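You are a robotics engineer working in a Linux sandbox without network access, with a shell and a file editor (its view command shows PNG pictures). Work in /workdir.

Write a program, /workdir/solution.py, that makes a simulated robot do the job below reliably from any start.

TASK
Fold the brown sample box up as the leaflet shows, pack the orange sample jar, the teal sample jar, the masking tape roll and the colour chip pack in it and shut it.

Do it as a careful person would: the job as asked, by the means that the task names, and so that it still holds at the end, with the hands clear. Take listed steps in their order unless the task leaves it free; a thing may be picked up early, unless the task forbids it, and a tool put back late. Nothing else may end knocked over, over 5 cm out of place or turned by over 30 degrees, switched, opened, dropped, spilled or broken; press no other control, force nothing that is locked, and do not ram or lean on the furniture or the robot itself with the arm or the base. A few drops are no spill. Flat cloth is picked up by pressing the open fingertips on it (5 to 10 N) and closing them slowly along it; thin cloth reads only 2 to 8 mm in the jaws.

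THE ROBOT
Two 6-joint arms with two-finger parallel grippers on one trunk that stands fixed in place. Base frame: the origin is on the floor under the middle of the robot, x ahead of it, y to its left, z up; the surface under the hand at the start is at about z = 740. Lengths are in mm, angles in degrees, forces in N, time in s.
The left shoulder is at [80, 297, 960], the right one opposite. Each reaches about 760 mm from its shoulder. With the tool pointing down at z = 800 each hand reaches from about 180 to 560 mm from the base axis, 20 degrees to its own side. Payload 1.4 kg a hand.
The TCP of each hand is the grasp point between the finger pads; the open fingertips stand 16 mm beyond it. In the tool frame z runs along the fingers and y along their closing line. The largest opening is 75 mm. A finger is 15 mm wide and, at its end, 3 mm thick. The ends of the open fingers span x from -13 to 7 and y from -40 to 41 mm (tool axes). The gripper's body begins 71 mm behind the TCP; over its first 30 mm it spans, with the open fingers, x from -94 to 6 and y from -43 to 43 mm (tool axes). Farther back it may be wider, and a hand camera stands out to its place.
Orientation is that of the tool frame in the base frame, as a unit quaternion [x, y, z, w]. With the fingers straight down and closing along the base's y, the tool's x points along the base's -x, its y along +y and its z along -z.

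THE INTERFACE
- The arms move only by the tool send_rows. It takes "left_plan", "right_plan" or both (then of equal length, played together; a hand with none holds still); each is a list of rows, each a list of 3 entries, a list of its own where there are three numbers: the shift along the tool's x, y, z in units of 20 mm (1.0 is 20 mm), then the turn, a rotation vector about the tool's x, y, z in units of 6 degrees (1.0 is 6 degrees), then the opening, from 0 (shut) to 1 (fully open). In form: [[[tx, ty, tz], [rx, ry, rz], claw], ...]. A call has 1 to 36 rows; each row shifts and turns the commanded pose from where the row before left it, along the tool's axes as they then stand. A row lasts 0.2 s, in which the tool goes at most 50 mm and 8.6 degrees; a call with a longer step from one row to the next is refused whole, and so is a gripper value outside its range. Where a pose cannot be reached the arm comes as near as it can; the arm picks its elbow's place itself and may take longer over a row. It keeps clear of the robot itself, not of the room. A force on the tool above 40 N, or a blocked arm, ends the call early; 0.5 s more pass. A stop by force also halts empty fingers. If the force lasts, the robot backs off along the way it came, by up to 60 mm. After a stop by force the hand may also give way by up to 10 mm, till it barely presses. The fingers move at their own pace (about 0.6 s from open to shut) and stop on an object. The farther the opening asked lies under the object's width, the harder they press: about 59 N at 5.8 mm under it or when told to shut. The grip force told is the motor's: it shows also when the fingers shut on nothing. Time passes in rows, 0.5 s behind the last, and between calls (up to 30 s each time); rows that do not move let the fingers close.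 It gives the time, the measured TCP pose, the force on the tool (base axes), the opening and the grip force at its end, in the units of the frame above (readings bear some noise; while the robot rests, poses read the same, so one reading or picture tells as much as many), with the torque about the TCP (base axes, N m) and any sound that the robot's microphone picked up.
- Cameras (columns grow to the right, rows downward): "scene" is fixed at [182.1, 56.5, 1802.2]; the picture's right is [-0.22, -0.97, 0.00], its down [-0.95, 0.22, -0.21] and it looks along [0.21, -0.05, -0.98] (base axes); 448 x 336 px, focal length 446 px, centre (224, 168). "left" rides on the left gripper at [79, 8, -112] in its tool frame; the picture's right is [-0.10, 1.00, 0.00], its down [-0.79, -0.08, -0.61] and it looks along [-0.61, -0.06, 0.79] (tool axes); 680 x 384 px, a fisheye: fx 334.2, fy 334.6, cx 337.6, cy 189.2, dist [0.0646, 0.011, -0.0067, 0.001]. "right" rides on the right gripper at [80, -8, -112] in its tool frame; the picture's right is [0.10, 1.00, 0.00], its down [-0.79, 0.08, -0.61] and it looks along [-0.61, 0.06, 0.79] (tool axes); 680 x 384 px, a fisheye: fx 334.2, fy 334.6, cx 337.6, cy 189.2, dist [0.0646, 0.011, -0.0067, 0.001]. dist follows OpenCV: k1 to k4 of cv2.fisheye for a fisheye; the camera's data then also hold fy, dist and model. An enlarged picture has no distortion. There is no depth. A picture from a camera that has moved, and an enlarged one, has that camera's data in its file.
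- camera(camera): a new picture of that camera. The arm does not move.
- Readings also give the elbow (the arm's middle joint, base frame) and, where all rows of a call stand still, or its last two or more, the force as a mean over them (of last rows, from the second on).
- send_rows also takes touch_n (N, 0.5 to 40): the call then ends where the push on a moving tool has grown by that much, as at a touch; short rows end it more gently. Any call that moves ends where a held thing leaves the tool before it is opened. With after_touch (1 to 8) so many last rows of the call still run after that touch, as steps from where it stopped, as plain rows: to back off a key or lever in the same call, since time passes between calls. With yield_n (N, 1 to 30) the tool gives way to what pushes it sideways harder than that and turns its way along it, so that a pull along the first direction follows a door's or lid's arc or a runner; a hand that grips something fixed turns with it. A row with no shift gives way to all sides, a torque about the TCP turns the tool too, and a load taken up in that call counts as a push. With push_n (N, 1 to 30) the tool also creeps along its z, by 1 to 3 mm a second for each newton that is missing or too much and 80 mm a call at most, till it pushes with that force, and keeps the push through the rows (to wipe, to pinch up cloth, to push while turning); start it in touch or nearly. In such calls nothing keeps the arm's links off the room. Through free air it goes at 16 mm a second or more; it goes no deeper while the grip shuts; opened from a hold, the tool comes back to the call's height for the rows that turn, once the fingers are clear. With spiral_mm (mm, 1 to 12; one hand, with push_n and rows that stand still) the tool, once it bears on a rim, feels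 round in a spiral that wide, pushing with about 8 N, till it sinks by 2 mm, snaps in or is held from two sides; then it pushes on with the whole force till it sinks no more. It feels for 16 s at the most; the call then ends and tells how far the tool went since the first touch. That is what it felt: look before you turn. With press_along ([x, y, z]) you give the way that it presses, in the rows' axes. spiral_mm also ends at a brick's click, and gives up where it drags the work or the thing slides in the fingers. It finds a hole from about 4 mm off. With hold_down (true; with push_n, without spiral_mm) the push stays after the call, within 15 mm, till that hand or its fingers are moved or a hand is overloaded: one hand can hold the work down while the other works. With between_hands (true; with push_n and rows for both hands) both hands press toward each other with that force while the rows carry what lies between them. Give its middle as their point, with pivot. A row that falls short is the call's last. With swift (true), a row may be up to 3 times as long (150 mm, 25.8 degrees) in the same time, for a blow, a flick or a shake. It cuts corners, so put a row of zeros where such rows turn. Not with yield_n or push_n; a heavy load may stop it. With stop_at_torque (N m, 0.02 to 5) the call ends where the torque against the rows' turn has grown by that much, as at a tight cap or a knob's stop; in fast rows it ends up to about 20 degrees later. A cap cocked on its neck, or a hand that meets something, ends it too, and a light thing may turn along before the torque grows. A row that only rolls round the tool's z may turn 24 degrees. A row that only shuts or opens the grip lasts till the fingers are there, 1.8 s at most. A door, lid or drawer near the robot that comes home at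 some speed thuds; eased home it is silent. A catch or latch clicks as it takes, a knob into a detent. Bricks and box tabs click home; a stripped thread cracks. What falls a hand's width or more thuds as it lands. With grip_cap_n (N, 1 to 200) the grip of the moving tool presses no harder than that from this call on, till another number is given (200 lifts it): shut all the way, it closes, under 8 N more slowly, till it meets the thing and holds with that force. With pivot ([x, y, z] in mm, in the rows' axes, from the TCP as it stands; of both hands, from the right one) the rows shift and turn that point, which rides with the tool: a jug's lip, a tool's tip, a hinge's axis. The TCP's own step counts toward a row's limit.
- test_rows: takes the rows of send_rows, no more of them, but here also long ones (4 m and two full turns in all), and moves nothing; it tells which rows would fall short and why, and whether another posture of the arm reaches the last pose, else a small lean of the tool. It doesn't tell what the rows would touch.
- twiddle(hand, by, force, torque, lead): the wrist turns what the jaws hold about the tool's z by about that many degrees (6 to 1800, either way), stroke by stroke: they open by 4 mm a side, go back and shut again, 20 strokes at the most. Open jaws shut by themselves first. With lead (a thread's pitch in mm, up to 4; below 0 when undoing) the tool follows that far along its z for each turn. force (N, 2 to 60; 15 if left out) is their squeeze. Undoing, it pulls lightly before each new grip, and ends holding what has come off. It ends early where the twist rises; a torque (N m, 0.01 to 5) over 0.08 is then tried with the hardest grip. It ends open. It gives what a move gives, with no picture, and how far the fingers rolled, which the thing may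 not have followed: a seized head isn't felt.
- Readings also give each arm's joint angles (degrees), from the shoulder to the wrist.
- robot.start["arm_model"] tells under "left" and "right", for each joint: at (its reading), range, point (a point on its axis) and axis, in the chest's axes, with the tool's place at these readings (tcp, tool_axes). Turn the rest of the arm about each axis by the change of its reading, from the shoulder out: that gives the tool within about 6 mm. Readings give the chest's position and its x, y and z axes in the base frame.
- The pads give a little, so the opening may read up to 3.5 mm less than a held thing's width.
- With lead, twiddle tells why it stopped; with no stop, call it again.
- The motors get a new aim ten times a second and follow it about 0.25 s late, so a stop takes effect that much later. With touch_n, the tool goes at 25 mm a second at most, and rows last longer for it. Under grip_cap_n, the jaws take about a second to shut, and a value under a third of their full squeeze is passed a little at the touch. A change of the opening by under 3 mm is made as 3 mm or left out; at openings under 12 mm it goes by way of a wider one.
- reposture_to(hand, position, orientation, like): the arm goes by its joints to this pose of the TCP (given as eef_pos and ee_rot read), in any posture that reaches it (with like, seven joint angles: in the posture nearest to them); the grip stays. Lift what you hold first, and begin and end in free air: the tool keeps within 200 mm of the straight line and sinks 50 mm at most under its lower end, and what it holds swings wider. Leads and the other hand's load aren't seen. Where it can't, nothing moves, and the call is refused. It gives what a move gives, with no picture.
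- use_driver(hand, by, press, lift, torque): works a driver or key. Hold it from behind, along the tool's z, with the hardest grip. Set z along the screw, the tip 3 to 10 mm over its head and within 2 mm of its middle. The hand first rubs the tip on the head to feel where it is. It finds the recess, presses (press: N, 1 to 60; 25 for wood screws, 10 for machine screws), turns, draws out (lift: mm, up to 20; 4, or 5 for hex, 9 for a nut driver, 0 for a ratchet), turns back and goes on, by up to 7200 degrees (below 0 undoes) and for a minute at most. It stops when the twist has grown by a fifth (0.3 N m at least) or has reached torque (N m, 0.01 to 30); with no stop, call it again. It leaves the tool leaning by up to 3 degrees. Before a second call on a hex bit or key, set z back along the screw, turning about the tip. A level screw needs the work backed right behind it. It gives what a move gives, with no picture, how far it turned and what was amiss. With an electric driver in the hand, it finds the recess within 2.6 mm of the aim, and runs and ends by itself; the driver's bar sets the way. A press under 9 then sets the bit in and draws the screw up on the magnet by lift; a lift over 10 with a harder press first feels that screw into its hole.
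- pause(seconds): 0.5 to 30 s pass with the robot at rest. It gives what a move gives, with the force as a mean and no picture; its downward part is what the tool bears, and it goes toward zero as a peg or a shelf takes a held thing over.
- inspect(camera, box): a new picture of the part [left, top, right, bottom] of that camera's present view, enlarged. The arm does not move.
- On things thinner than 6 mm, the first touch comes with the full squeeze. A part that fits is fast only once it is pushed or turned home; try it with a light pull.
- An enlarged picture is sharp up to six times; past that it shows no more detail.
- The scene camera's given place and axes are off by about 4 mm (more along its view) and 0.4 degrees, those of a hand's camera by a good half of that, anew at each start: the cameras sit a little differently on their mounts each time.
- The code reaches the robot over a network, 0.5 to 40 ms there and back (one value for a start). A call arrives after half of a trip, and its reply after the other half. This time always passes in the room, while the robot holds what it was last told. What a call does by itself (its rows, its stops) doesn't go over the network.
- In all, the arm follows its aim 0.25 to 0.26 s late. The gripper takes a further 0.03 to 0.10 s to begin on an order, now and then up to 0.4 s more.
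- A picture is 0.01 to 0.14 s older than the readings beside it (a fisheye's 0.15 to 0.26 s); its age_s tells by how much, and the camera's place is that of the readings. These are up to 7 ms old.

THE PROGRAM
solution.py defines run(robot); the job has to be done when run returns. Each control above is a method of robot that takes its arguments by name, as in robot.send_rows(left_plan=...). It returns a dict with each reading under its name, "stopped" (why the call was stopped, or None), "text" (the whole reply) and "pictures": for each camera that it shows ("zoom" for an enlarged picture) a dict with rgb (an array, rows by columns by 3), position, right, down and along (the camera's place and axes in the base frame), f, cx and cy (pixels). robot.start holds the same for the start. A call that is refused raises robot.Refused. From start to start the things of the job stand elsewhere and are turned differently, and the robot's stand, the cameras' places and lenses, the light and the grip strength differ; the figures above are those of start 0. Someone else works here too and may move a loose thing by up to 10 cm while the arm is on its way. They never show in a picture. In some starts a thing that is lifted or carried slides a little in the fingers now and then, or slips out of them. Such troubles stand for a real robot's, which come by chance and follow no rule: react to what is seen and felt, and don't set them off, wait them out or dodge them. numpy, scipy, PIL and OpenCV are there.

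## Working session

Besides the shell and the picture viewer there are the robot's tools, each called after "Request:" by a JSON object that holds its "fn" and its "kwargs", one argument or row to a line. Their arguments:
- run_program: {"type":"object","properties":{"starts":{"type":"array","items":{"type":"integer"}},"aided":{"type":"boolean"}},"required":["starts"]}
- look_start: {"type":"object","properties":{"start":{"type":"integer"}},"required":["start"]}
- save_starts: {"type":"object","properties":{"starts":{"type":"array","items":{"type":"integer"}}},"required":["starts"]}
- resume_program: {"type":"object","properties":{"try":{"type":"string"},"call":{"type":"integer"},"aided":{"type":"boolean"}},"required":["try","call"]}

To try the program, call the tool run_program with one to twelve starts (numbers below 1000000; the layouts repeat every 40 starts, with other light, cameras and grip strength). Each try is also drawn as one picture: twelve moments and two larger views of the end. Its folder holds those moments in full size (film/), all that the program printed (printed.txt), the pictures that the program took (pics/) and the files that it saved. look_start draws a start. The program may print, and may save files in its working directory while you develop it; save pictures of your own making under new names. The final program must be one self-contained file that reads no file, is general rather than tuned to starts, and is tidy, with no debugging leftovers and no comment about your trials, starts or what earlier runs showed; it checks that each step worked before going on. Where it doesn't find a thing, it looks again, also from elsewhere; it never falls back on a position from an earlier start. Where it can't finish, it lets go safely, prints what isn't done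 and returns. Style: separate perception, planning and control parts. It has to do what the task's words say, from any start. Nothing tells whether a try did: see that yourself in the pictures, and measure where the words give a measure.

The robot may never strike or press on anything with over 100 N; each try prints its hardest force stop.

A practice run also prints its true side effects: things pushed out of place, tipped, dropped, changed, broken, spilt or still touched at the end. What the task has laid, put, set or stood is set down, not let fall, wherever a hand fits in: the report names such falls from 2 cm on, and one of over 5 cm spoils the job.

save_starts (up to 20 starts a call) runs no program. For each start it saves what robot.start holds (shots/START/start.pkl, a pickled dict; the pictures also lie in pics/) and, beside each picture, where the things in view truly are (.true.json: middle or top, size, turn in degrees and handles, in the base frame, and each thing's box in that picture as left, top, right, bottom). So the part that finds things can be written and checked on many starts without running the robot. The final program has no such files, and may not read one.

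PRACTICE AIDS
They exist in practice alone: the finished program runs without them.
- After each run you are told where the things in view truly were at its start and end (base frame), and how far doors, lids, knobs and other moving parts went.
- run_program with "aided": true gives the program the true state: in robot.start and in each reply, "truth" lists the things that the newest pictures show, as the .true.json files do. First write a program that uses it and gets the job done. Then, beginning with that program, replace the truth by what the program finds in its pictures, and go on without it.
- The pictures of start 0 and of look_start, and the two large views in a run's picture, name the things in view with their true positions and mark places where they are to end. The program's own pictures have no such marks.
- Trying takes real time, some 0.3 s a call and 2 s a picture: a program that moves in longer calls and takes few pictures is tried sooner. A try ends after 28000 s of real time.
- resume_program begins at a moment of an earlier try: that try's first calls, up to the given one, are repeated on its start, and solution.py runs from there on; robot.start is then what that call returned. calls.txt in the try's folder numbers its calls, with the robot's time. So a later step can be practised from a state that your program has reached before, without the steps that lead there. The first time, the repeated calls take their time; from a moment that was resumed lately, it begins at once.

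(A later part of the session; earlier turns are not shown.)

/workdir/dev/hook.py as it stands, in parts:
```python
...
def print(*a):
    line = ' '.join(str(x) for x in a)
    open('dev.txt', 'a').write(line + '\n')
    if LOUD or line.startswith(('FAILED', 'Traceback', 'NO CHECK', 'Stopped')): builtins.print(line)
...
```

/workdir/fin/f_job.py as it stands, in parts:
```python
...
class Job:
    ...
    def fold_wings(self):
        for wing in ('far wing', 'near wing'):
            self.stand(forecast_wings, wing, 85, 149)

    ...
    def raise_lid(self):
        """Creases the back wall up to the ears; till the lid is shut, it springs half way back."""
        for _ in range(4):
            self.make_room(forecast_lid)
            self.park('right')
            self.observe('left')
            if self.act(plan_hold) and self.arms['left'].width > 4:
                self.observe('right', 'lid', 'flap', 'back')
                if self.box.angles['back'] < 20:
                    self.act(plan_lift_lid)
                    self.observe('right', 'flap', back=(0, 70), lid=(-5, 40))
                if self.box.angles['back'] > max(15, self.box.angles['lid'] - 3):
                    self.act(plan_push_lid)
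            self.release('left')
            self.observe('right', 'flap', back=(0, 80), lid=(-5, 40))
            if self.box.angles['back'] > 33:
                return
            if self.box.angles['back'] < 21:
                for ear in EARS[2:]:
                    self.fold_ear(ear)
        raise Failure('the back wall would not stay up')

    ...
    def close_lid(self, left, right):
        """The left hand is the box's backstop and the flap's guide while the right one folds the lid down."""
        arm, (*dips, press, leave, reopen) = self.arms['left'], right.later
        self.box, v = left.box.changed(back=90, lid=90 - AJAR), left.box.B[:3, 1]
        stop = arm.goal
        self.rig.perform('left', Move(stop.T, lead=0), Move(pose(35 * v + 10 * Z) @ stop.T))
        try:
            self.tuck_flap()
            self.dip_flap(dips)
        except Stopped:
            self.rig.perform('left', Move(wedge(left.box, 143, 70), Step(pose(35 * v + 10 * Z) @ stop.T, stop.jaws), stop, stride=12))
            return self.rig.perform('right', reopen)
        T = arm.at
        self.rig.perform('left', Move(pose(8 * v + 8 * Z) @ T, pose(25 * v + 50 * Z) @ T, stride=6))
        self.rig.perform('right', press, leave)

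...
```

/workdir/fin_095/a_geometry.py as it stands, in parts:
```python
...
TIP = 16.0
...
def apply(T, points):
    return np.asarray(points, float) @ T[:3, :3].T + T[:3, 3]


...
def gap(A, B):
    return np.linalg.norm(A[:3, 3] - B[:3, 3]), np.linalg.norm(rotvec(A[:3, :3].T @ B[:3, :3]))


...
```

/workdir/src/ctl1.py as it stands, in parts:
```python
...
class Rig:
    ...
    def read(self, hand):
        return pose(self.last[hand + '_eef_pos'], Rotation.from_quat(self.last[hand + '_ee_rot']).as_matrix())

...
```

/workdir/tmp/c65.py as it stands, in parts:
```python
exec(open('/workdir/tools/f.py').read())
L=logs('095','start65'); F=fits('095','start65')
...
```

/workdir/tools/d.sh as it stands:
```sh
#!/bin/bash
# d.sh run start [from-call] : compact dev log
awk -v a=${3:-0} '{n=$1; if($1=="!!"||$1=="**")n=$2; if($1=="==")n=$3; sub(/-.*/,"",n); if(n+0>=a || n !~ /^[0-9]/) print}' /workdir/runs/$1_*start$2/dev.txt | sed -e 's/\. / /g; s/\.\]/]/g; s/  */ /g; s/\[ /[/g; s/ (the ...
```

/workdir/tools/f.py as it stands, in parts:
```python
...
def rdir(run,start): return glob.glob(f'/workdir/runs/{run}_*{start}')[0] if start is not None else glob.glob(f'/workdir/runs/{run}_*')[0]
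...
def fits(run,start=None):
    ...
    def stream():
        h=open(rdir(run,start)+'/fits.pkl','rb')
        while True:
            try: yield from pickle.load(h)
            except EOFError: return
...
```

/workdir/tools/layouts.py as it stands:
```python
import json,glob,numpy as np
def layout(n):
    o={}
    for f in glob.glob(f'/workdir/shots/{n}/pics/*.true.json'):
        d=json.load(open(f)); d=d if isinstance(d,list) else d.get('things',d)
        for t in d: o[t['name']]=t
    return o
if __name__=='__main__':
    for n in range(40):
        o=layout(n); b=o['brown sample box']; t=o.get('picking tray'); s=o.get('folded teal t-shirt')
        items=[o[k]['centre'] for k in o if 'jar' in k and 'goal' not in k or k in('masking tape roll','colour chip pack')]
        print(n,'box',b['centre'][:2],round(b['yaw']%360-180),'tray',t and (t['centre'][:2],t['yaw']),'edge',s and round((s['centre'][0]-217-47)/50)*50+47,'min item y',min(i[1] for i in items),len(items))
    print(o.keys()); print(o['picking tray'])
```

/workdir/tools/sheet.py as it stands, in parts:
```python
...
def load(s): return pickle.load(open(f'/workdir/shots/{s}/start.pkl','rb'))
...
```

View /workdir/tmp/s.png

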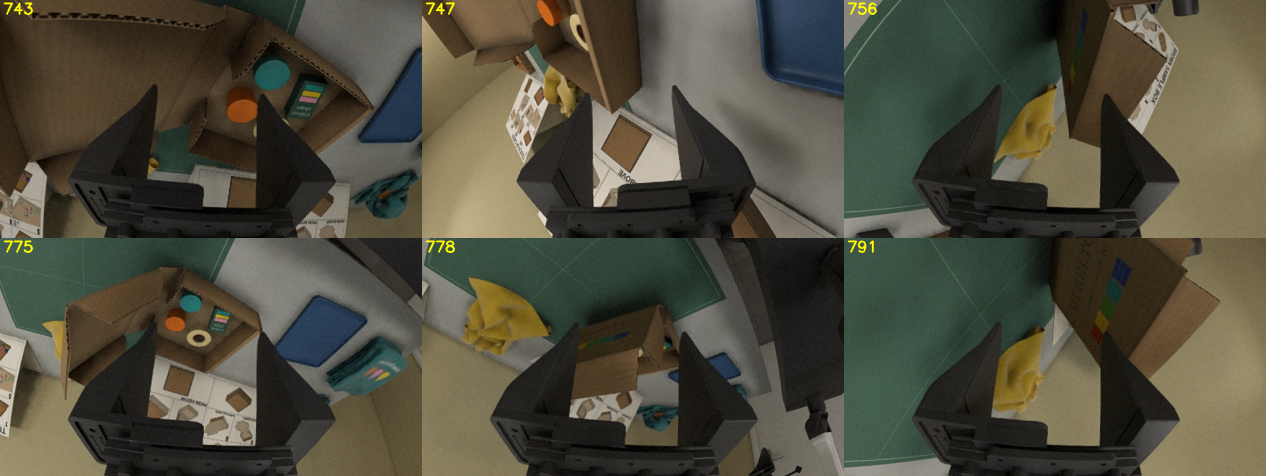

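```bash
cd /workdir && cat > tmp/sw.py <<'E'
exec(open('/workdir/tools/f.py').read())
for s in sys.argv[2:]:
    d=rdir(sys.argv[1],'start'+s); T={}
    h=open(d+'/fits.pkl','rb')
    while True:
        try: f=pickle.load(h)[0]; T[f['n']]=f['truth'][1]
        except EOFError: break
    out=[]; on=False
    for line in open(d+'/dev.txt'):
        if 'next fold_front' in line: on=True; n=int(line.split()[2]); k=max(m for m in T if m<=n); out.append('pre %.0f/%.0f'%(T[k]['near'],T[k]['far'])); last=None
        m=re.match(r'(\d+)-(\d+) (\w+)',line)
        if on and m and m[3] in('lock','carry','hold','push_lid','backstop','place'):
            k=min([x for x in T if x>int(m[2])],default=None)
            if not k: break
            now=(T[k]['near'],T[k]['far'])
            if m[3]=='backstop': out.append('W %.1f/%.1f'%(T[k]['near wing'],T[k]['far wing'])); out.append('margin %.2f %.2f'%tuple(1.4-(90-T[k][a+' wing'])*.326-(T[k][a]-90)*.934 for a in('near','far'))); break
            if last is None or np.abs(np.subtract(now,last)).max()>0.25: out.append('%s %.1f/%.1f'%(m[3][:5],*now))
            last=now
    print(s,' '.join(out))
E
python3 tmp/sw.py 095 62 64 65 67 68 69 71 72 74 75 76 79
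```

```text
62 pre 88/89 carry 86.7/88.6 carry 86.1/88.1 lock 89.3/89.3 carry 89.6/89.3 carry 89.1/89.2 W 90.8/90.1 margin 2.59 2.18
64 pre 86/88 carry 85.0/87.7 carry 85.0/86.9 lock 89.5/89.5 carry 89.9/89.5 carry 91.4/89.5 carry 90.6/89.4 carry 89.4/89.4 W 91.2/88.5 margin 2.35 1.47
65 pre 87/88 carry 86.1/87.6 lock 89.7/89.7 carry 90.7/89.8 carry 91.4/89.8 W 87.5/88.3 margin -0.72 1.03
67 pre 89/88 carry 87.1/87.9 carry 86.1/87.9 lock 89.3/89.3 carry 89.2/90.1 carry 91.3/90.1 push_ 90.3/90.1 carry 90.3/91.1 W 90.7/88.7 margin 1.44 0.04
68 pre 82/88 carry 82.0/87.1 lock 75.9/75.6 carry 84.5/75.6 lock 84.4/88.4 lock 89.7/89.7 carry 89.7/90.0 W 92.7/88.7 margin 2.65 1.26
69 pre 87/88 carry 86.1/87.7 lock 89.2/89.3 carry 89.5/89.2 carry 89.0/89.2 W 87.7/89.1 margin 1.58 1.85
71 pre 90/89 carry 89.2/88.2 lock 89.6/89.6 carry 91.4/89.5 carry 91.4/89.2 W 90.6/89.1 margin 0.29 1.85
72 pre 88/88 carry 87.7/87.2 lock 89.5/89.5 carry 90.7/89.7 W 91.4/88.9 margin 1.20 1.23
74 pre 88/88 carry 87.1/87.6 lock 89.2/89.2 carry 89.6/89.2 carry 89.6/89.5 carry 91.0/89.5 carry 91.4/89.5 W 90.4/89.3 margin 0.22 1.64
75 pre 92/89 carry 90.6/87.8 lock 90.4/89.4 carry 90.3/91.1 carry 90.3/91.4 W 90.6/89.1 margin 1.32 -0.20
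76 pre 88/88 lock 89.2/89.2 carry 90.0/89.2 carry 90.1/89.5 carry 91.5/89.5 carry 90.1/89.5 W 91.4/89.0 margin 1.76 1.54
79 pre 86/88 carry 85.6/87.8 lock 86.1/88.3 lock 89.8/89.8 carry 90.4/89.8 carry 89.9/89.7 carry 89.6/89.7 W 90.5/88.6 margin 2.12 1.22
```

```bash
cd /workdir && cat > tmp/lag.py <<'E'
exec(open('/workdir/tools/f.py').read())
for d in sorted(glob.glob('runs/09[25]_start*')):
    try: L={r['n']:r for r in pickle.load(open(d+'/log.pkl','rb'))}
    except Exception: continue
    for line in open(d+'/dev.txt'):
        if 'lower_lid' in line:
            a,b=map(int,line.split()[0].split('-')); o=[]
            g=None
            ns=[n for n in range(a+1,b+1) if L[n]['control']=='send_rows' and L[n]['arms']['right']['wrench'].any()]
            for n in ns:
                x=L[n]['arms']['right']; sg=np.sign(x['at'][2,1]); up=lambda T: apply(T,[0,sg*38.5,TIP])
                o.append('%.0f(%.0f) F%.0f'%(up(x['at'])[2]-up(x['goal'])[2],gap(x['at'],x['goal'])[0],np.linalg.norm(x['force'])))
            print(d[5:],' | '.join(o), [l.strip() for l in open(d+'/dev.txt') if ' dips ' in l]); break
E
python3 tmp/lag.py; for s in 64 68; do echo "-- $s"; W=125 tools/d.sh 095 $s 0 | grep "STOPPED\|RAISED\|force\|== CK\|WEAK\|\*\*" ; done
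```

```text
092_start11 -2(8) F1 | -6(7) F1 | -5(7) F1 | -4(5) F3 []
092_start13 -3(6) F2 | -5(6) F2 | -5(6) F2 | -5(6) F0 []
092_start15 0(5) F1 | -4(5) F5 | -3(5) F4 | -3(5) F4 []
092_start16 -3(6) F2 | -5(6) F1 | -4(6) F1 | -4(6) F3 []
092_start18 -2(6) F1 | -5(6) F2 | -4(5) F2 | -5(5) F4 []
092_start19 -2(6) F1 | -6(7) F1 | -5(6) F1 | -5(6) F1 []
092_start2 -2(6) F2 | -7(8) F0 | -7(7) F1 | -6(7) F1 []
092_start46 -7(7) F2 | -6(7) F2 | -6(7) F2 | -6(7) F3 []
092_start5 -6(11) F1 | -9(10) F2 | -8(9) F1 | -8(8) F2 []
092_start66 -5(5) F1 | -4(5) F2 | -4(5) F2 | -4(5) F2 []
095_start62 -2(5) F2 | -5(6) F1 | -5(6) F1 | -5(6) F1 ['886 dips 1 lag 0.7']
095_start64 -3(7) F1 | -4(6) F3 | -4(5) F2 | -5(6) F4 ['1179 dips 4 lag 0.5']
095_start65 15(17) F16 | 15(16) F29 | 17(18) F4 ['1273 dips 1 lag -19.2']
095_start67 -1(6) F2 | -5(6) F3 | -4(6) F3 | -4(5) F1 ['887 dips 3 lag 0.2']
095_start68 -1(7) F2 | -6(7) F1 | -6(6) F1 | -6(6) F2 ['1102 dips 2 lag -5.8']
095_start69 -3(6) F2 | -7(8) F1 | -6(7) F3 | -6(7) F1 ['836 dips 1 lag -0.0']
095_start71 -1(9) F1 | -5(5) F7 | -6(6) F6 | -5(5) F1 ['828 dips 3 lag -0.4']
095_start72 -5(10) F2 | -7(8) F1 | -6(7) F1 | -6(7) F2 ['868 dips 5 lag -1.8']
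095_start74 -1(8) F1 | -3(7) F5 | -4(7) F6 | -3(6) F1 ['866 dips 3 lag 2.0']
095_start75 -2(5) F1 | -5(5) F1 | -5(5) F4 | -5(5) F1 ['781 dips 3 lag -2.7']
095_start76 -3(3) F1 | -3(4) F3 | -3(4) F1 | -3(4) F2 ['951 dips 2 lag 2.5']
095_start79 -4(5) F2 | -6(6) F1 | -5(6) F2 | -5(5) F1 ['934 dips 1 lag -2.2']
-- 64
 !! 28 row 3 (right): force at 40 N
19-31 drag [430 -200 -3] room 12 cost 0 al 0.94/70 [-5.5 -0 4.5 0.9] STOPPED
== CK 103 t 216 next fold_sides real 167
== CK 196 t 400 next fold_sides real 327
 !! 219 row 9 (right): force at 40 N
209-222 crease near (24, 6.5) room 7 cost 0 al 0.97/96 [0.1 1.1 -0.6 0.2] STOPPED
== CK 297 t 650 next fold_sides real 604
== CK 298 t 652 next fold_ears real 604
== CK 314 t 682 next fold_ears real 630
== CK 480 t 1031 next fold_front real 1002
 !! 552 row 1 (right): force at 40 N
539-555 roll_over room -0 cost 0 al 0.74/114 [-2.7 -2.1 -2.4 -0.8] STOPPED
== CK 648 t 1361 next fold_wings real 1317
 !! 671 row 1 (right): force at 40 N
== CK 721 t 1504 next fold_wings real 1466
== CK 866 t 1802 next fold_wings real 1817
== CK 867 t 1803 next fold_flap real 1818
== CK 920 t 1898 next fold_flap real 1921
== CK 921 t 1900 next raise_lid real 1921
== CK 987 t 2042 next pack real 2117
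== CK 1118 t 2352 next shut real 2435
== CK 1195 t 2527 next end real 2642
-- 68
== CK 82 t 183 next fold_sides real 141
== CK 122 t 267 next fold_sides real 228
 !! 179 row 1 (right): force at 40 N
 !! 182 row 9 (right): force at 43 N
169-185 crease near (26, 7) room 11 cost 0 al 0.93/73 [1.3 1.9 -0.6 0.1] STOPPED
== CK 369 t 789 next fold_sides real 783
== CK 370 t 790 next fold_ears real 783
== CK 385 t 818 next fold_ears real 807
== CK 494 t 1052 next fold_front real 1081
576-579 lock room 13 cost 1 al 0.47/114 [-1.4 -3.6 2.5 0.4] STOPPED
== CK 755 t 1551 next fold_wings real 1600
== CK 806 t 1661 next fold_wings real 1720
== CK 855 t 1782 next fold_wings real 1850
== CK 856 t 1783 next fold_flap real 1851
== CK 893 t 1850 next fold_flap real 1923
== CK 894 t 1851 next raise_lid real 1923
== CK 958 t 1992 next pack real 2111
== CK 1063 t 2200 next shut real 2315
== CK 1128 t 2363 next end real 2499
```

```bash
cd /workdir && ls && wc -l fin/*.py && cat m.sh && cat tools/ed.py
```

```text
__pycache__
b.sh
build.sh
dev
exp
fin
fin_064
fin_067
fin_080
fin_085
fin_087
fin_089
fin_092
fin_095
m.sh
pics
runs
shots
solution.py
src
start0
tmp
tools
   195 fin/a_geometry.py
   166 fin/b_model.py
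   513 fin/c_vision.py
   226 fin/d_control.py
   617 fin/e_planning.py
   536 fin/f_job.py
  2253 total
#!/bin/bash
# m.sh [final] | m.sh 'python statements appended after the hook' [files]
cd /workdir
if [ "$1" = final ]; then cat fin/*.py > solution.py; else s="$1"; shift; (cat fin/*.py dev/hook.py "$@"; echo "$s") > solution.py; fi
python3 -m py_compile solution.py
def edit(p,*pairs):
    s=open(p).read()
    for a,b in pairs:
        assert s.count(a)==1,(p,s.count(a),a[:70])
        s=s.replace(a,b)
    open(p,'w').write(s)
def between(p,a,b):
    s=open(p).read(); i=s.index(a); return s[i:s.index(b,i)]
A,B,C,D,E,F=['/workdir/fin/'+n+'.py' for n in ('a_geometry','b_model','c_vision','d_control','e_planning','f_job')]; H='/workdir/dev/hook.py'
```

```bash
cd /workdir && cat fin/f_job.py
```

```text
# ---------------------------------------------------------------- the job

ROUGH_TURNS = ((0, 0, 0), (55, 0, 20), (-55, 0, -20), (0, -25, 0), (0, 20, 0))
FINE_TURNS = ((0, 0, 35), (0, 0, -35), (90, 0, -30), (-90, 0, 30), (90, 15, 20), (-90, 15, -20), (20, -20, 0))
FRONT_EAR_TRIES = ((80, 146), (80, 146), (80, 149), (80, 152), (75, None))
BACK_EAR_TRIES = ((84.5, 147), (84.5, 150), (84, 153), (84, 155), (81, None))


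class Job:
    def __init__(self, robot):
        self.rig = Rig(robot)
        self.arms = self.rig.arms
        self.box = self.table = None
        self.things = things_to_pack()

    # ------------------------------------------------------------ moving and looking

    def other(self, hand):
        return self.arms['left' if hand == 'right' else 'right']

    def go(self, hand, T, jaws=OPEN):
        """Takes a hand through free air to a pose; false if it was stopped on the way."""
        arm = self.arms[hand]
        self.rig.anchor(hand)
        try:
            self.rig.perform(hand, route(arm, self.box, T, None if arm.load else jaws))
        except Stopped:
            self.withdraw(hand)
            return False
        self.rig.anchor(hand)
        return True

    def park(self, hand):
        if gap(self.arms[hand].goal.T, PARK[hand])[0] > 30:
            self.go(hand, PARK[hand])

    def withdraw(self, hand):
        """Stops pressing, lets go of the box and backs away."""
        arm = self.arms[hand]
        for aside in (0, 30, 30):
            T = arm.at
            with contextlib.suppress(Stopped):
                return self.rig.perform(hand, Move(T, lead=0, jaws=None if arm.load else min(arm.width + 20, OPEN)),
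                                        Move(eased(hand, pose(30 * Z + aside * SIDE[hand] * Y) @ T @ pose(-40 * Z)), stride=15))
        raise Failure(f'the {hand} hand is caught')

    def rating(self, plan):
        return plan.rating(self.arms[plan.hand].calibration.offset)

    def best(self, plans):
        return max(plans, key=self.rating)

    def act(self, planner, *arguments, shares=(0.55, 0.47, 0.4)):
        """Carries out the best of a planner's plans, after a last look from where it begins, and gives it if that worked.

        `shares` are those of the box's marks that have to show in that look, try by try.
        """
        for least in shares:
            plan = self.best(planner(self.box, *arguments))
            hand, arm = plan.hand, self.arms[plan.hand]
            if plan.room(arm.calibration.offset) < -2:
                raise Failure(f'the {hand} arm cannot reach the box where it lies')
            if plan.shortfall > 9:
                break
            if self.go(hand, plan.steps[0].T, plan.steps[0].jaws):
                fit = Sight(self.rig.look(hand)).align(self.box)
                if len(fit.found) < 20:
                    return self.carry_out(plan)
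                if fit.share() > least:
                    plan.shift(fit.box.B @ inv(self.box.B))
                    return self.carry_out(plan)
            if least == shares[-1] or not self.observe(hand):
                break
        return None

    def carry_out(self, plan):
        try:
            self.rig.perform(plan.hand, *plan.moves)
        except Stopped:
            self.withdraw(plan.hand)
            return None
        self.box = self.box.changed(**plan.outcome)
        return plan

    def work(self, forecast, planner, *arguments):
        """Acts, after moving the box if it lies badly for that."""
        self.make_room(lambda box: [planner(box, *arguments)], forecast)
        return self.act(planner, *arguments)

    def relocate(self, box):
        """Notes a new place of the box on the table, and so of the things that lie in it."""
        B = box_pose(*box.place)
        for thing in self.things:
            if thing.T is not None and thing.lies_in(self.box):
                thing.T = B @ inv(self.box.B) @ thing.T
        self.box = self.box.changed(B)

    def observe(self, hand, *loose, **ranges):
        """Measures the box's place and its loose creases; after a picture that is unclear or surprises, also from elsewhere.

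        Only while the other hand holds the box may it stay unseen; then this gives false.
        """
        arm, used, earlier, seen, angles = self.arms[hand], [], [], [], {}
        held = self.other(hand).goal.wrench.any()
        loose = list(dict.fromkeys([*ranges, *loose]))
        way = lambda T: unit(apply(T, arm.calibration.mount[:3, 3]) - self.box.at(0, 0))
        for attempt in range(5):
            if attempt == 2 and not earlier and not held:
                self.overlook()
            looks = plan_looks(arm, self.box, self.other(hand), loose)
            looks = [T for T in looks if all(way(T) @ way(U) < cos(25) for U in used)] or looks[attempt:]
            if not looks:
                break
            used.append(looks[0])
            self.go(hand, looks[0])
            sight = Sight(self.rig.look(hand))
            fit = sight.locate(self.box, loose, ranges, earlier, held)
            if fit.firm:
                steady = gap(fit.box.B, self.box.B)[1] < 5
                self.relocate(fit.box)
                earlier.append((sight, fit.box.B))
                seen.append([fit.box.angles[name] for name in ranges])
                clear = {name: fit.box.angles[name] for name in loose if fit.spread(name) < 3 and fit.share(name) > 0.5}
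                expected = (all(abs(fit.box.angles[name] - self.box.angles[name]) < 10 for name in ranges)
                            and all(name in clear for name in list(ranges)[:1]))
                angles.update({name: clear[name] for name in clear if expected or len(earlier) > 1 or name not in ranges})
                if steady and (expected or all(name in angles for name in ranges)) or len(earlier) == 3:
                    break
        if not earlier and not held:
            raise Failure('the box could not be made out')
        agreed = {name: np.median(values) for name, values in zip(ranges, zip(*seen)) if len(values) > 1 and np.ptp(values) < 8}
        self.box = self.box.changed(swings=(), **{**agreed, **angles})
        return bool(earlier)

    def overview(self):
        """The scene camera's picture with both hands out of the way."""
        for hand in SIDE:
            self.park(hand)
        return self.rig.look('scene')

    def overlook(self):
        """Finds the box anew with the scene camera."""
        sight = Sight(self.overview())
        self.relocate(sight.seek_place(sight.seek_place(self.box, 200, 50, 4), 15, 5, 1.5))

    def calibrate(self, hand, turns, doubt):
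        """Looks at the flat blank with the wrist turned in several ways."""
        arm, views = self.arms[hand], []
        calibration = arm.calibration
        calibration.begin(self.box, doubt)
        for turn in turns:
            known = len(calibration.samples)
            for T in plan_looks(arm, self.box, self.other(hand), turns=[turn], heights=(100, 130) if known > 1 else (160,))[:1]:
                self.go(hand, T)
                views.append(self.rig.look(hand))
                if not known:
                    views[-1].balance(self.box)
                sight = Sight(views[-1])
                fit = sight.locate_flat(self.box, known < 2)
                if fit.share() < 0.6:
                    fit = sight.locate_flat(self.box, known >= 2)
                if fit.share() > 0.6:
                    if known > 2 and gap(fit.box.B, self.box.B)[0] > 20:
                        calibration.begin(fit.box, 20)
                    self.box = calibration.add(views[-1], fit)
                    arm.goal = Step(arm.at)
        for view in views:
            view.T, view.cast = chain(hand, view.q + calibration.offset) @ calibration.mount, calibration.cast
        return views

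    def make_room(self, now, soon=lambda box: []):
        """Moves the box, if need be, to where the arms can do all that one forecast lists, and much of another."""
        turnable = max(self.box.angles['near'], self.box.angles['far']) > 60
        for _ in range(3):
            B = choose_place(self.box, self.table, now(self.box), soon(self.box), self.arms, turnable)
            if B is None:
                return
            self.release('left')
            self.release('right', park=False)
            if self.act(plan_carry if turnable else plan_drag, B):
                self.relocate(Box(B))
            self.observe('right', 'near', 'far')

    def release(self, hand, park=True):
        arm = self.arms[hand]
        if arm.at[2, 3] < TABLE + 75 or arm.goal.wrench.any():
            self.withdraw(hand)
        if park:
            self.park(hand)

    def let_go(self):
        for hand in (*SIDE, *SIDE):
            with contextlib.suppress(Failure):
                self.release(hand)

    # ------------------------------------------------------------ the steps

    def draw_out(self):
        """If much of the cloth lies on the blank, the right hand holds it up while the left one slides the blank from under it."""
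        over = self.table.cloth[self.box.covers(self.table.cloth)]
        B = choose_place(self.box, self.table, forecast_walls(self.box), [], self.arms, False) if len(over) * GRID ** 2 > 4500 else None
        if B is None or self.rating(self.best(plan_drag(self.box, B, 'left'))) < 0:
            return
        self.calibrate('left', ROUGH_TURNS, 2)
        self.park('left')
        for spot in over[np.argsort(np.linalg.norm(over - over.mean(0), axis=1))[[0, len(over) // 8, len(over) // 4]]]:
            lift = self.best(plan_lift_cloth(self.box, np.r_[spot, TABLE + CARD]))
            if self.go('right', lift.steps[0].T, lift.steps[0].jaws) and self.carry_out(lift) and self.arms['right'].width > 1:
                try:
                    if self.act(plan_drag, B, 'left'):
                        self.relocate(Box(B))
                    self.park('left')
                finally:
                    self.rig.perform('right', *lift.later)
                return self.observe('right')

    def survey(self):
        self.box = find_blank(self.rig.scene)
        self.park('left')
        views = self.calibrate('right', ROUGH_TURNS, 12)
        if len(self.arms['right'].calibration.samples) < 3:
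            self.box = find_blank(self.overview())
            views += self.calibrate('right', ROUGH_TURNS, 12)
        scene = self.overview()
        scene.balance(self.box)
        self.rig.scene.cast = scene.cast
        self.table = Table(views + [self.rig.scene, scene])
        self.draw_out()
        self.make_room(forecast_walls, lambda box: [plan_crease(box, 'near')])
        self.calibrate('right', FINE_TURNS, 5)
        self.park('right')
        self.calibrate('left', ROUGH_TURNS + FINE_TURNS[:4], 2)
        self.park('left')
        if min(len(arm.calibration.samples) for arm in self.arms.values()) < 4:
            raise Failure('the blank could not be made out')
        self.observe('right')

    def stand(self, forecast, name, least, held):
        """Folds a panel that lies on the table until it rests at an angle."""
        pinches = itertools.cycle(PINCHES)
        for _ in range(10):
            angle = self.box.angles[name]
            if angle >= least:
                return
            if angle < 12:
                self.work(forecast, plan_crease, name, next(pinches))
            elif angle < 45 or held < 135:
                self.work(forecast, plan_stand, name, held)
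            elif self.work(forecast, plan_overfold, name, held):
                held, least = held + 6, least - 1.5
            self.observe('right', *branch(name), **{name: (-4, 112)})
        if self.box.angles[name] < least - 4:
            raise Failure(f'the {name} panel would not stay up')

    def fold_sides(self):
        for side in ('far', 'near'):
            self.stand(forecast_walls, side, 86, 148)

    def fold_ear(self, ear):
        """A back ear has to rest well in: if it juts out over the back wall's crease, it blocks that wall."""
        for least, held in BACK_EAR_TRIES if 'back' in ear else FRONT_EAR_TRIES:
            self.observe('right', *branch(PANELS[ear][0]), **{ear: (-44, 120)})
            if self.box.angles[ear] >= least:
                return
            if held:
                self.work(forecast_ears, plan_ear, ear, held)
        raise Failure(f'the {ear} would not stay in')

    def fold_ears(self):
        self.stand(forecast_ears, 'inner', 12, 43)
        for ear in EARS:
            self.fold_ear(ear)

    def pinned(self, planner, *arguments):
        """The left hand acts while the right one holds the box down."""
        self.park('right')
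        self.observe('left')
        self.park('left')
        return self.act(plan_pin) and self.act(planner, *arguments)

    def press_home(self, held):
        """The right hand presses the doubled wall down. If the left one holds it, that lets it slide into the slots."""
        self.release('right', park=False)
        lock = self.act(plan_lock, shares=(0.5,))
        if not lock:
            return
        with contextlib.suppress(Stopped):
            for index in range(1, 4):
                if held:
                    self.rig.perform('left', held.later[index])
                self.rig.perform('right', lock.later[index])
                if held:
                    self.rig.perform('left', held.later[0])
                if self.rig.clicks >= 2:
                    break
                self.rig.perform('right', lock.later[0])
            self.rig.perform('right', lock.later[-1])

    def fold_front(self):
        """Raises the front wall, rolls it over the ears and presses it till both of its tabs have clicked."""
        for radius in (76, 68, 84, 72, 80, 64, 76):
            if self.box.angles['front'] < 38:
                self.make_room(lambda box: [plan_pin(box), plan_raise_front(box)], forecast_front)
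                self.pinned(plan_raise_front, radius)
            elif self.box.angles['front'] < 80 or self.box.angles['inner'] < 150:
                self.make_room(forecast_front)
                held = self.pinned(plan_roll_over)
                if held:
                    self.press_home(held)
            else:
                self.make_room(lambda box: [plan_lock(box)])
                self.press_home(None)
            self.release('right', park=False)
            self.release('left')
            if self.rig.clicks >= 2:
                self.box = self.box.changed(**DOUBLED)
                return self.observe('right')
            self.observe('right', *EARS[:2], front=(0, 68), inner=(0, 136))
        raise Failure('the front wall did not lock')

    def fold_wings(self):
        for wing in ('far wing', 'near wing'):
            self.stand(forecast_wings, wing, 85, 149)

    def fold_flap(self):
        self.stand(forecast_wings, 'flap', 48, 100)

    def raise_lid(self):
        """Creases the back wall up to the ears; till the lid is shut, it springs half way back."""
        for _ in range(4):
            self.make_room(forecast_lid)
            self.park('right')
            self.observe('left')
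            if self.act(plan_hold) and self.arms['left'].width > 4:
                self.observe('right', 'lid', 'flap', 'back')
                if self.box.angles['back'] < 20:
                    self.act(plan_lift_lid)
                    self.observe('right', 'flap', back=(0, 70), lid=(-5, 40))
                if self.box.angles['back'] > max(15, self.box.angles['lid'] - 3):
                    self.act(plan_push_lid)
            self.release('left')
            self.observe('right', 'flap', back=(0, 80), lid=(-5, 40))
            if self.box.angles['back'] > 33:
                return
            if self.box.angles['back'] < 21:
                for ear in EARS[2:]:
                    self.fold_ear(ear)
        raise Failure('the back wall would not stay up')

    def notice(self, hand, things, middle, reach):
        """Takes a picture from where a hand is, notes where it shows things, and gives those."""
        view, seen = self.rig.look(hand), []
        for thing in things:
            merit, T = seek_thing(view, thing, self.box, middle, reach)
            if merit > 0.55:
                thing.T = T
                seen.append(thing)
        return seen

    def find(self, thing):
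        """Looks for a thing where it was last, on the tray, in the box, and where the scene camera suggests."""
        tray = np.r_[self.table.tray.mean(0), TABLE]
        places = [tray, self.box.at(0, 0)] if thing.T is None else [thing.T[:3, 3], tray, self.box.at(0, 0)]
        for yaw in (0, 70, -70):
            for place in places:
                poses = ((hand, look_pose(arm, self.box, place, (yaw, 0, 0), (150, 100, 200))) for hand, arm in self.arms.items())
                for hand, T in itertools.islice(((hand, T) for hand, T in poses if T is not None), 1):
                    self.park(self.other(hand).hand)
                    self.go(hand, T)
                    if thing in self.notice(hand, [each for each in self.things if each is thing or each.T is None], place, 160):
                        return
            places = [seek_thing(self.overview(), thing, self.box, (tray + self.box.at(0, 0)) / 2, 330)[1][:3, 3], *places[:3]]
        raise Failure(f'the {thing.name} was not found')

    def grips(self, thing):
        """The best plan to pick a thing up for each hand and pitch."""
        others = [other for other in self.things if other is not thing]
        return {(hand, pitch): self.best(plan_pick(self.box, self.table, hand, thing, pitch, others))
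                for hand in SIDE for pitch in PITCHES}

    def forecast_packing(self, box, things):
        for thing in things:
            ratings = {grip: self.rating(plan) for grip, plan in self.grips(thing).items()}
            yield [plan for (hand, pitch), rating in ratings.items() if rating >= min(3, max(ratings.values()))
                   for plan in plan_place(box, hand, thing, pitch, ())]

    def transfer(self, thing):
        """Picks a thing up, unless it is no longer where it was, and sets it down in the box; true if it is still in sight."""
        others, grips, seen = [other for other in self.things if other is not thing], self.grips(thing), thing.T
        placing = lambda hand, pitch: self.best(plan_place(self.box, hand, thing, pitch, others))
        hand, pitch = max(grips, key=lambda grip: min(self.rating(grips[grip]), self.rating(placing(*grip))))
        arm, plan = self.arms[hand], grips[hand, pitch]
        self.park(self.other(hand).hand)
        if not (self.go(hand, plan.steps[0].T, plan.steps[0].jaws) and self.notice(hand, [thing], seen[:3, 3], 50)):
            return False
        plan.shift(thing.T @ inv(seen))
        if max(gap(seen, thing.T)) > 25 or plan.room(arm.calibration.offset) < -4:
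            return True
        if not self.carry_out(plan):
            return False
        if not EMPTY < arm.width < thing.width + 1.5:
            self.withdraw(hand)
            return False
        arm.load = thing
        try:
            self.rig.perform(hand, *plan.later)
            for _ in range(3):
                placed = arm.load and self.act(plan_place, hand, thing, pitch, others)
                if placed:
                    self.relocate(placed.box)
        except (Dropped, Stopped):
            pass
        finally:
            if arm.load:
                self.go(hand, plan.steps[0].T)
                self.rig.perform(hand, *set_down(thing, plan.steps[1].T)[1:])
        thing.T = pose([*apply(arm.at, TIP * Z)[:2], TABLE + CARD])
        return bool(self.notice(hand, [thing], thing.T[:3, 3], 60))

    def pack(self):
        for thing in self.things:
            if thing.T is None:
                self.find(thing)
        for index, thing in enumerate(self.things):
            for _ in range(5):
                if thing.lies_in(self.box):
                    break
                self.make_room(lambda box: self.forecast_packing(box, self.things[index:]))
                if not self.transfer(thing):
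                    self.find(thing)
        self.park('left')
        self.observe('right')
        self.notice('right', self.things, self.box.at(0, 0), 80)
        for thing in self.things:
            if not thing.lies_in(self.box):
                raise Failure(f'the {thing.name} could not be put in the box')

    def watch_wedge(self):
        """Gives the left fingertips' place in the box's frame, as that hand's camera shows it."""
        fit = Sight(self.rig.look('left')).locate(self.box, ['lid', 'flap'], {'lid': (50, 86), 'flap': (40, 115)})
        if fit.share() < 0.4:
            raise Stopped('the tuck flap could not be made out')
        self.box = fit.box
        return apply(inv(fit.box.B) @ self.arms['left'].at, TIP * Z)

    def tuck_flap(self):
        """With the lid held ajar, the left hand bends the tuck flap in and comes down on top of the front wall."""
        frame, aim, force = self.box, np.array([125, 66.0]), 0
        self.rig.perform('left', Move(wedge(frame, 143, 70)))
        for _ in range(10):
            self.rig.perform('left', Move(wedge(frame, *aim, force), stride=6))
            _, v, z = self.watch_wedge()
            if v < 78.5:
                return self.rig.perform('left', Move(wedge(frame, aim[0], aim[1] + 55 - z, force + 1, 4), lead=0))
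            ahead = np.clip(v - 88, min(v - 76, 12), 22) * (z > 60 or v > 112)
            aim += [-ahead, 64 - z]
            force = np.interp(v - ahead, (76, 105), (4, 0))
        raise Stopped('the tuck flap would not go in')

    def dip_flap(self, dips):
        """Presses the lid till the tuck flap has slid down the left fingers into the box."""
        for dip in dips:
            self.rig.perform('right', dip)
            if self.arms['right'].lag < 3:
                return
        raise Stopped('the tuck flap would not slide down')

    def close_lid(self, left, right):
        """The left hand is the box's backstop and the flap's guide while the right one folds the lid down."""
        arm, (*dips, press, leave, reopen) = self.arms['left'], right.later
        self.box, v = left.box.changed(back=90, lid=90 - AJAR), left.box.B[:3, 1]
        stop = arm.goal
        self.rig.perform('left', Move(stop.T, lead=0), Move(pose(35 * v + 10 * Z) @ stop.T))
        try:
            self.tuck_flap()
            self.dip_flap(dips)
        except Stopped:
            self.rig.perform('left', Move(wedge(left.box, 143, 70), Step(pose(35 * v + 10 * Z) @ stop.T, stop.jaws), stop, stride=12))
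            return self.rig.perform('right', reopen)
        T = arm.at
        self.rig.perform('left', Move(pose(8 * v + 8 * Z) @ T, pose(25 * v + 50 * Z) @ T, stride=6))
        self.rig.perform('right', press, leave)

    def shut(self):
        """Only the tuck flap's grip on the front wall keeps the lid down, so a lid that stays nearly shut needs just a push."""
        for _ in range(5):
            if self.box.angles['flap'] < 30:
                raise Failure('the tuck flap was bent back')
            nearly = self.box.opening < 18
            if nearly:
                self.act(plan_press_lid)
            else:
                self.make_room(forecast_closing)
                self.park('right')
                left = self.act(plan_backstop)
                right = left and self.act(plan_lower_lid)
                if right:
                    with contextlib.suppress(Stopped):
                        self.close_lid(left, right)
                    self.box = self.box.changed(**SHUT)
            self.box = self.box.changed(swings=LID_SWINGS)
            self.let_go()
            self.observe('right', back=(30, 94), lid=(0, 100), flap=(-6, 94))
            if self.box.opening < (8 if nearly else 2) and self.box.angles['flap'] > 30:
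                return
        raise Failure('the lid would not stay shut')

    def steps(self):
        return [(self.survey, 'finding the blank'), (self.fold_sides, 'folding the sides up'),
                (self.fold_ears, 'folding the ears in'), (self.fold_front, 'locking the front wall'),
                (self.fold_wings, 'folding the wings'), (self.fold_flap, 'folding the tuck flap'),
                (self.raise_lid, 'raising the back wall'), (self.pack, 'packing the things'), (self.shut, 'shutting the lid')]

    def attempt(self, step):
        """Does a step; if it fails, lets go and takes it up again from what the pictures then show."""
        for _ in range(2):
            with contextlib.suppress(Failure):
                return step()
            self.let_go()
            if self.table:
                self.observe('right', *(name for name in HINGES if name != 'top'))
        step()


def run(robot):
    job = Job(robot)
    steps = job.steps()
    for index, (step, _) in enumerate(steps):
        try:
            job.attempt(step)
        except Failure as failure:
            print(f'Stopped because {failure}. Not done: ' + ', '.join(name for _, name in steps[index:]) + '.')
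            break
    job.let_go()
```

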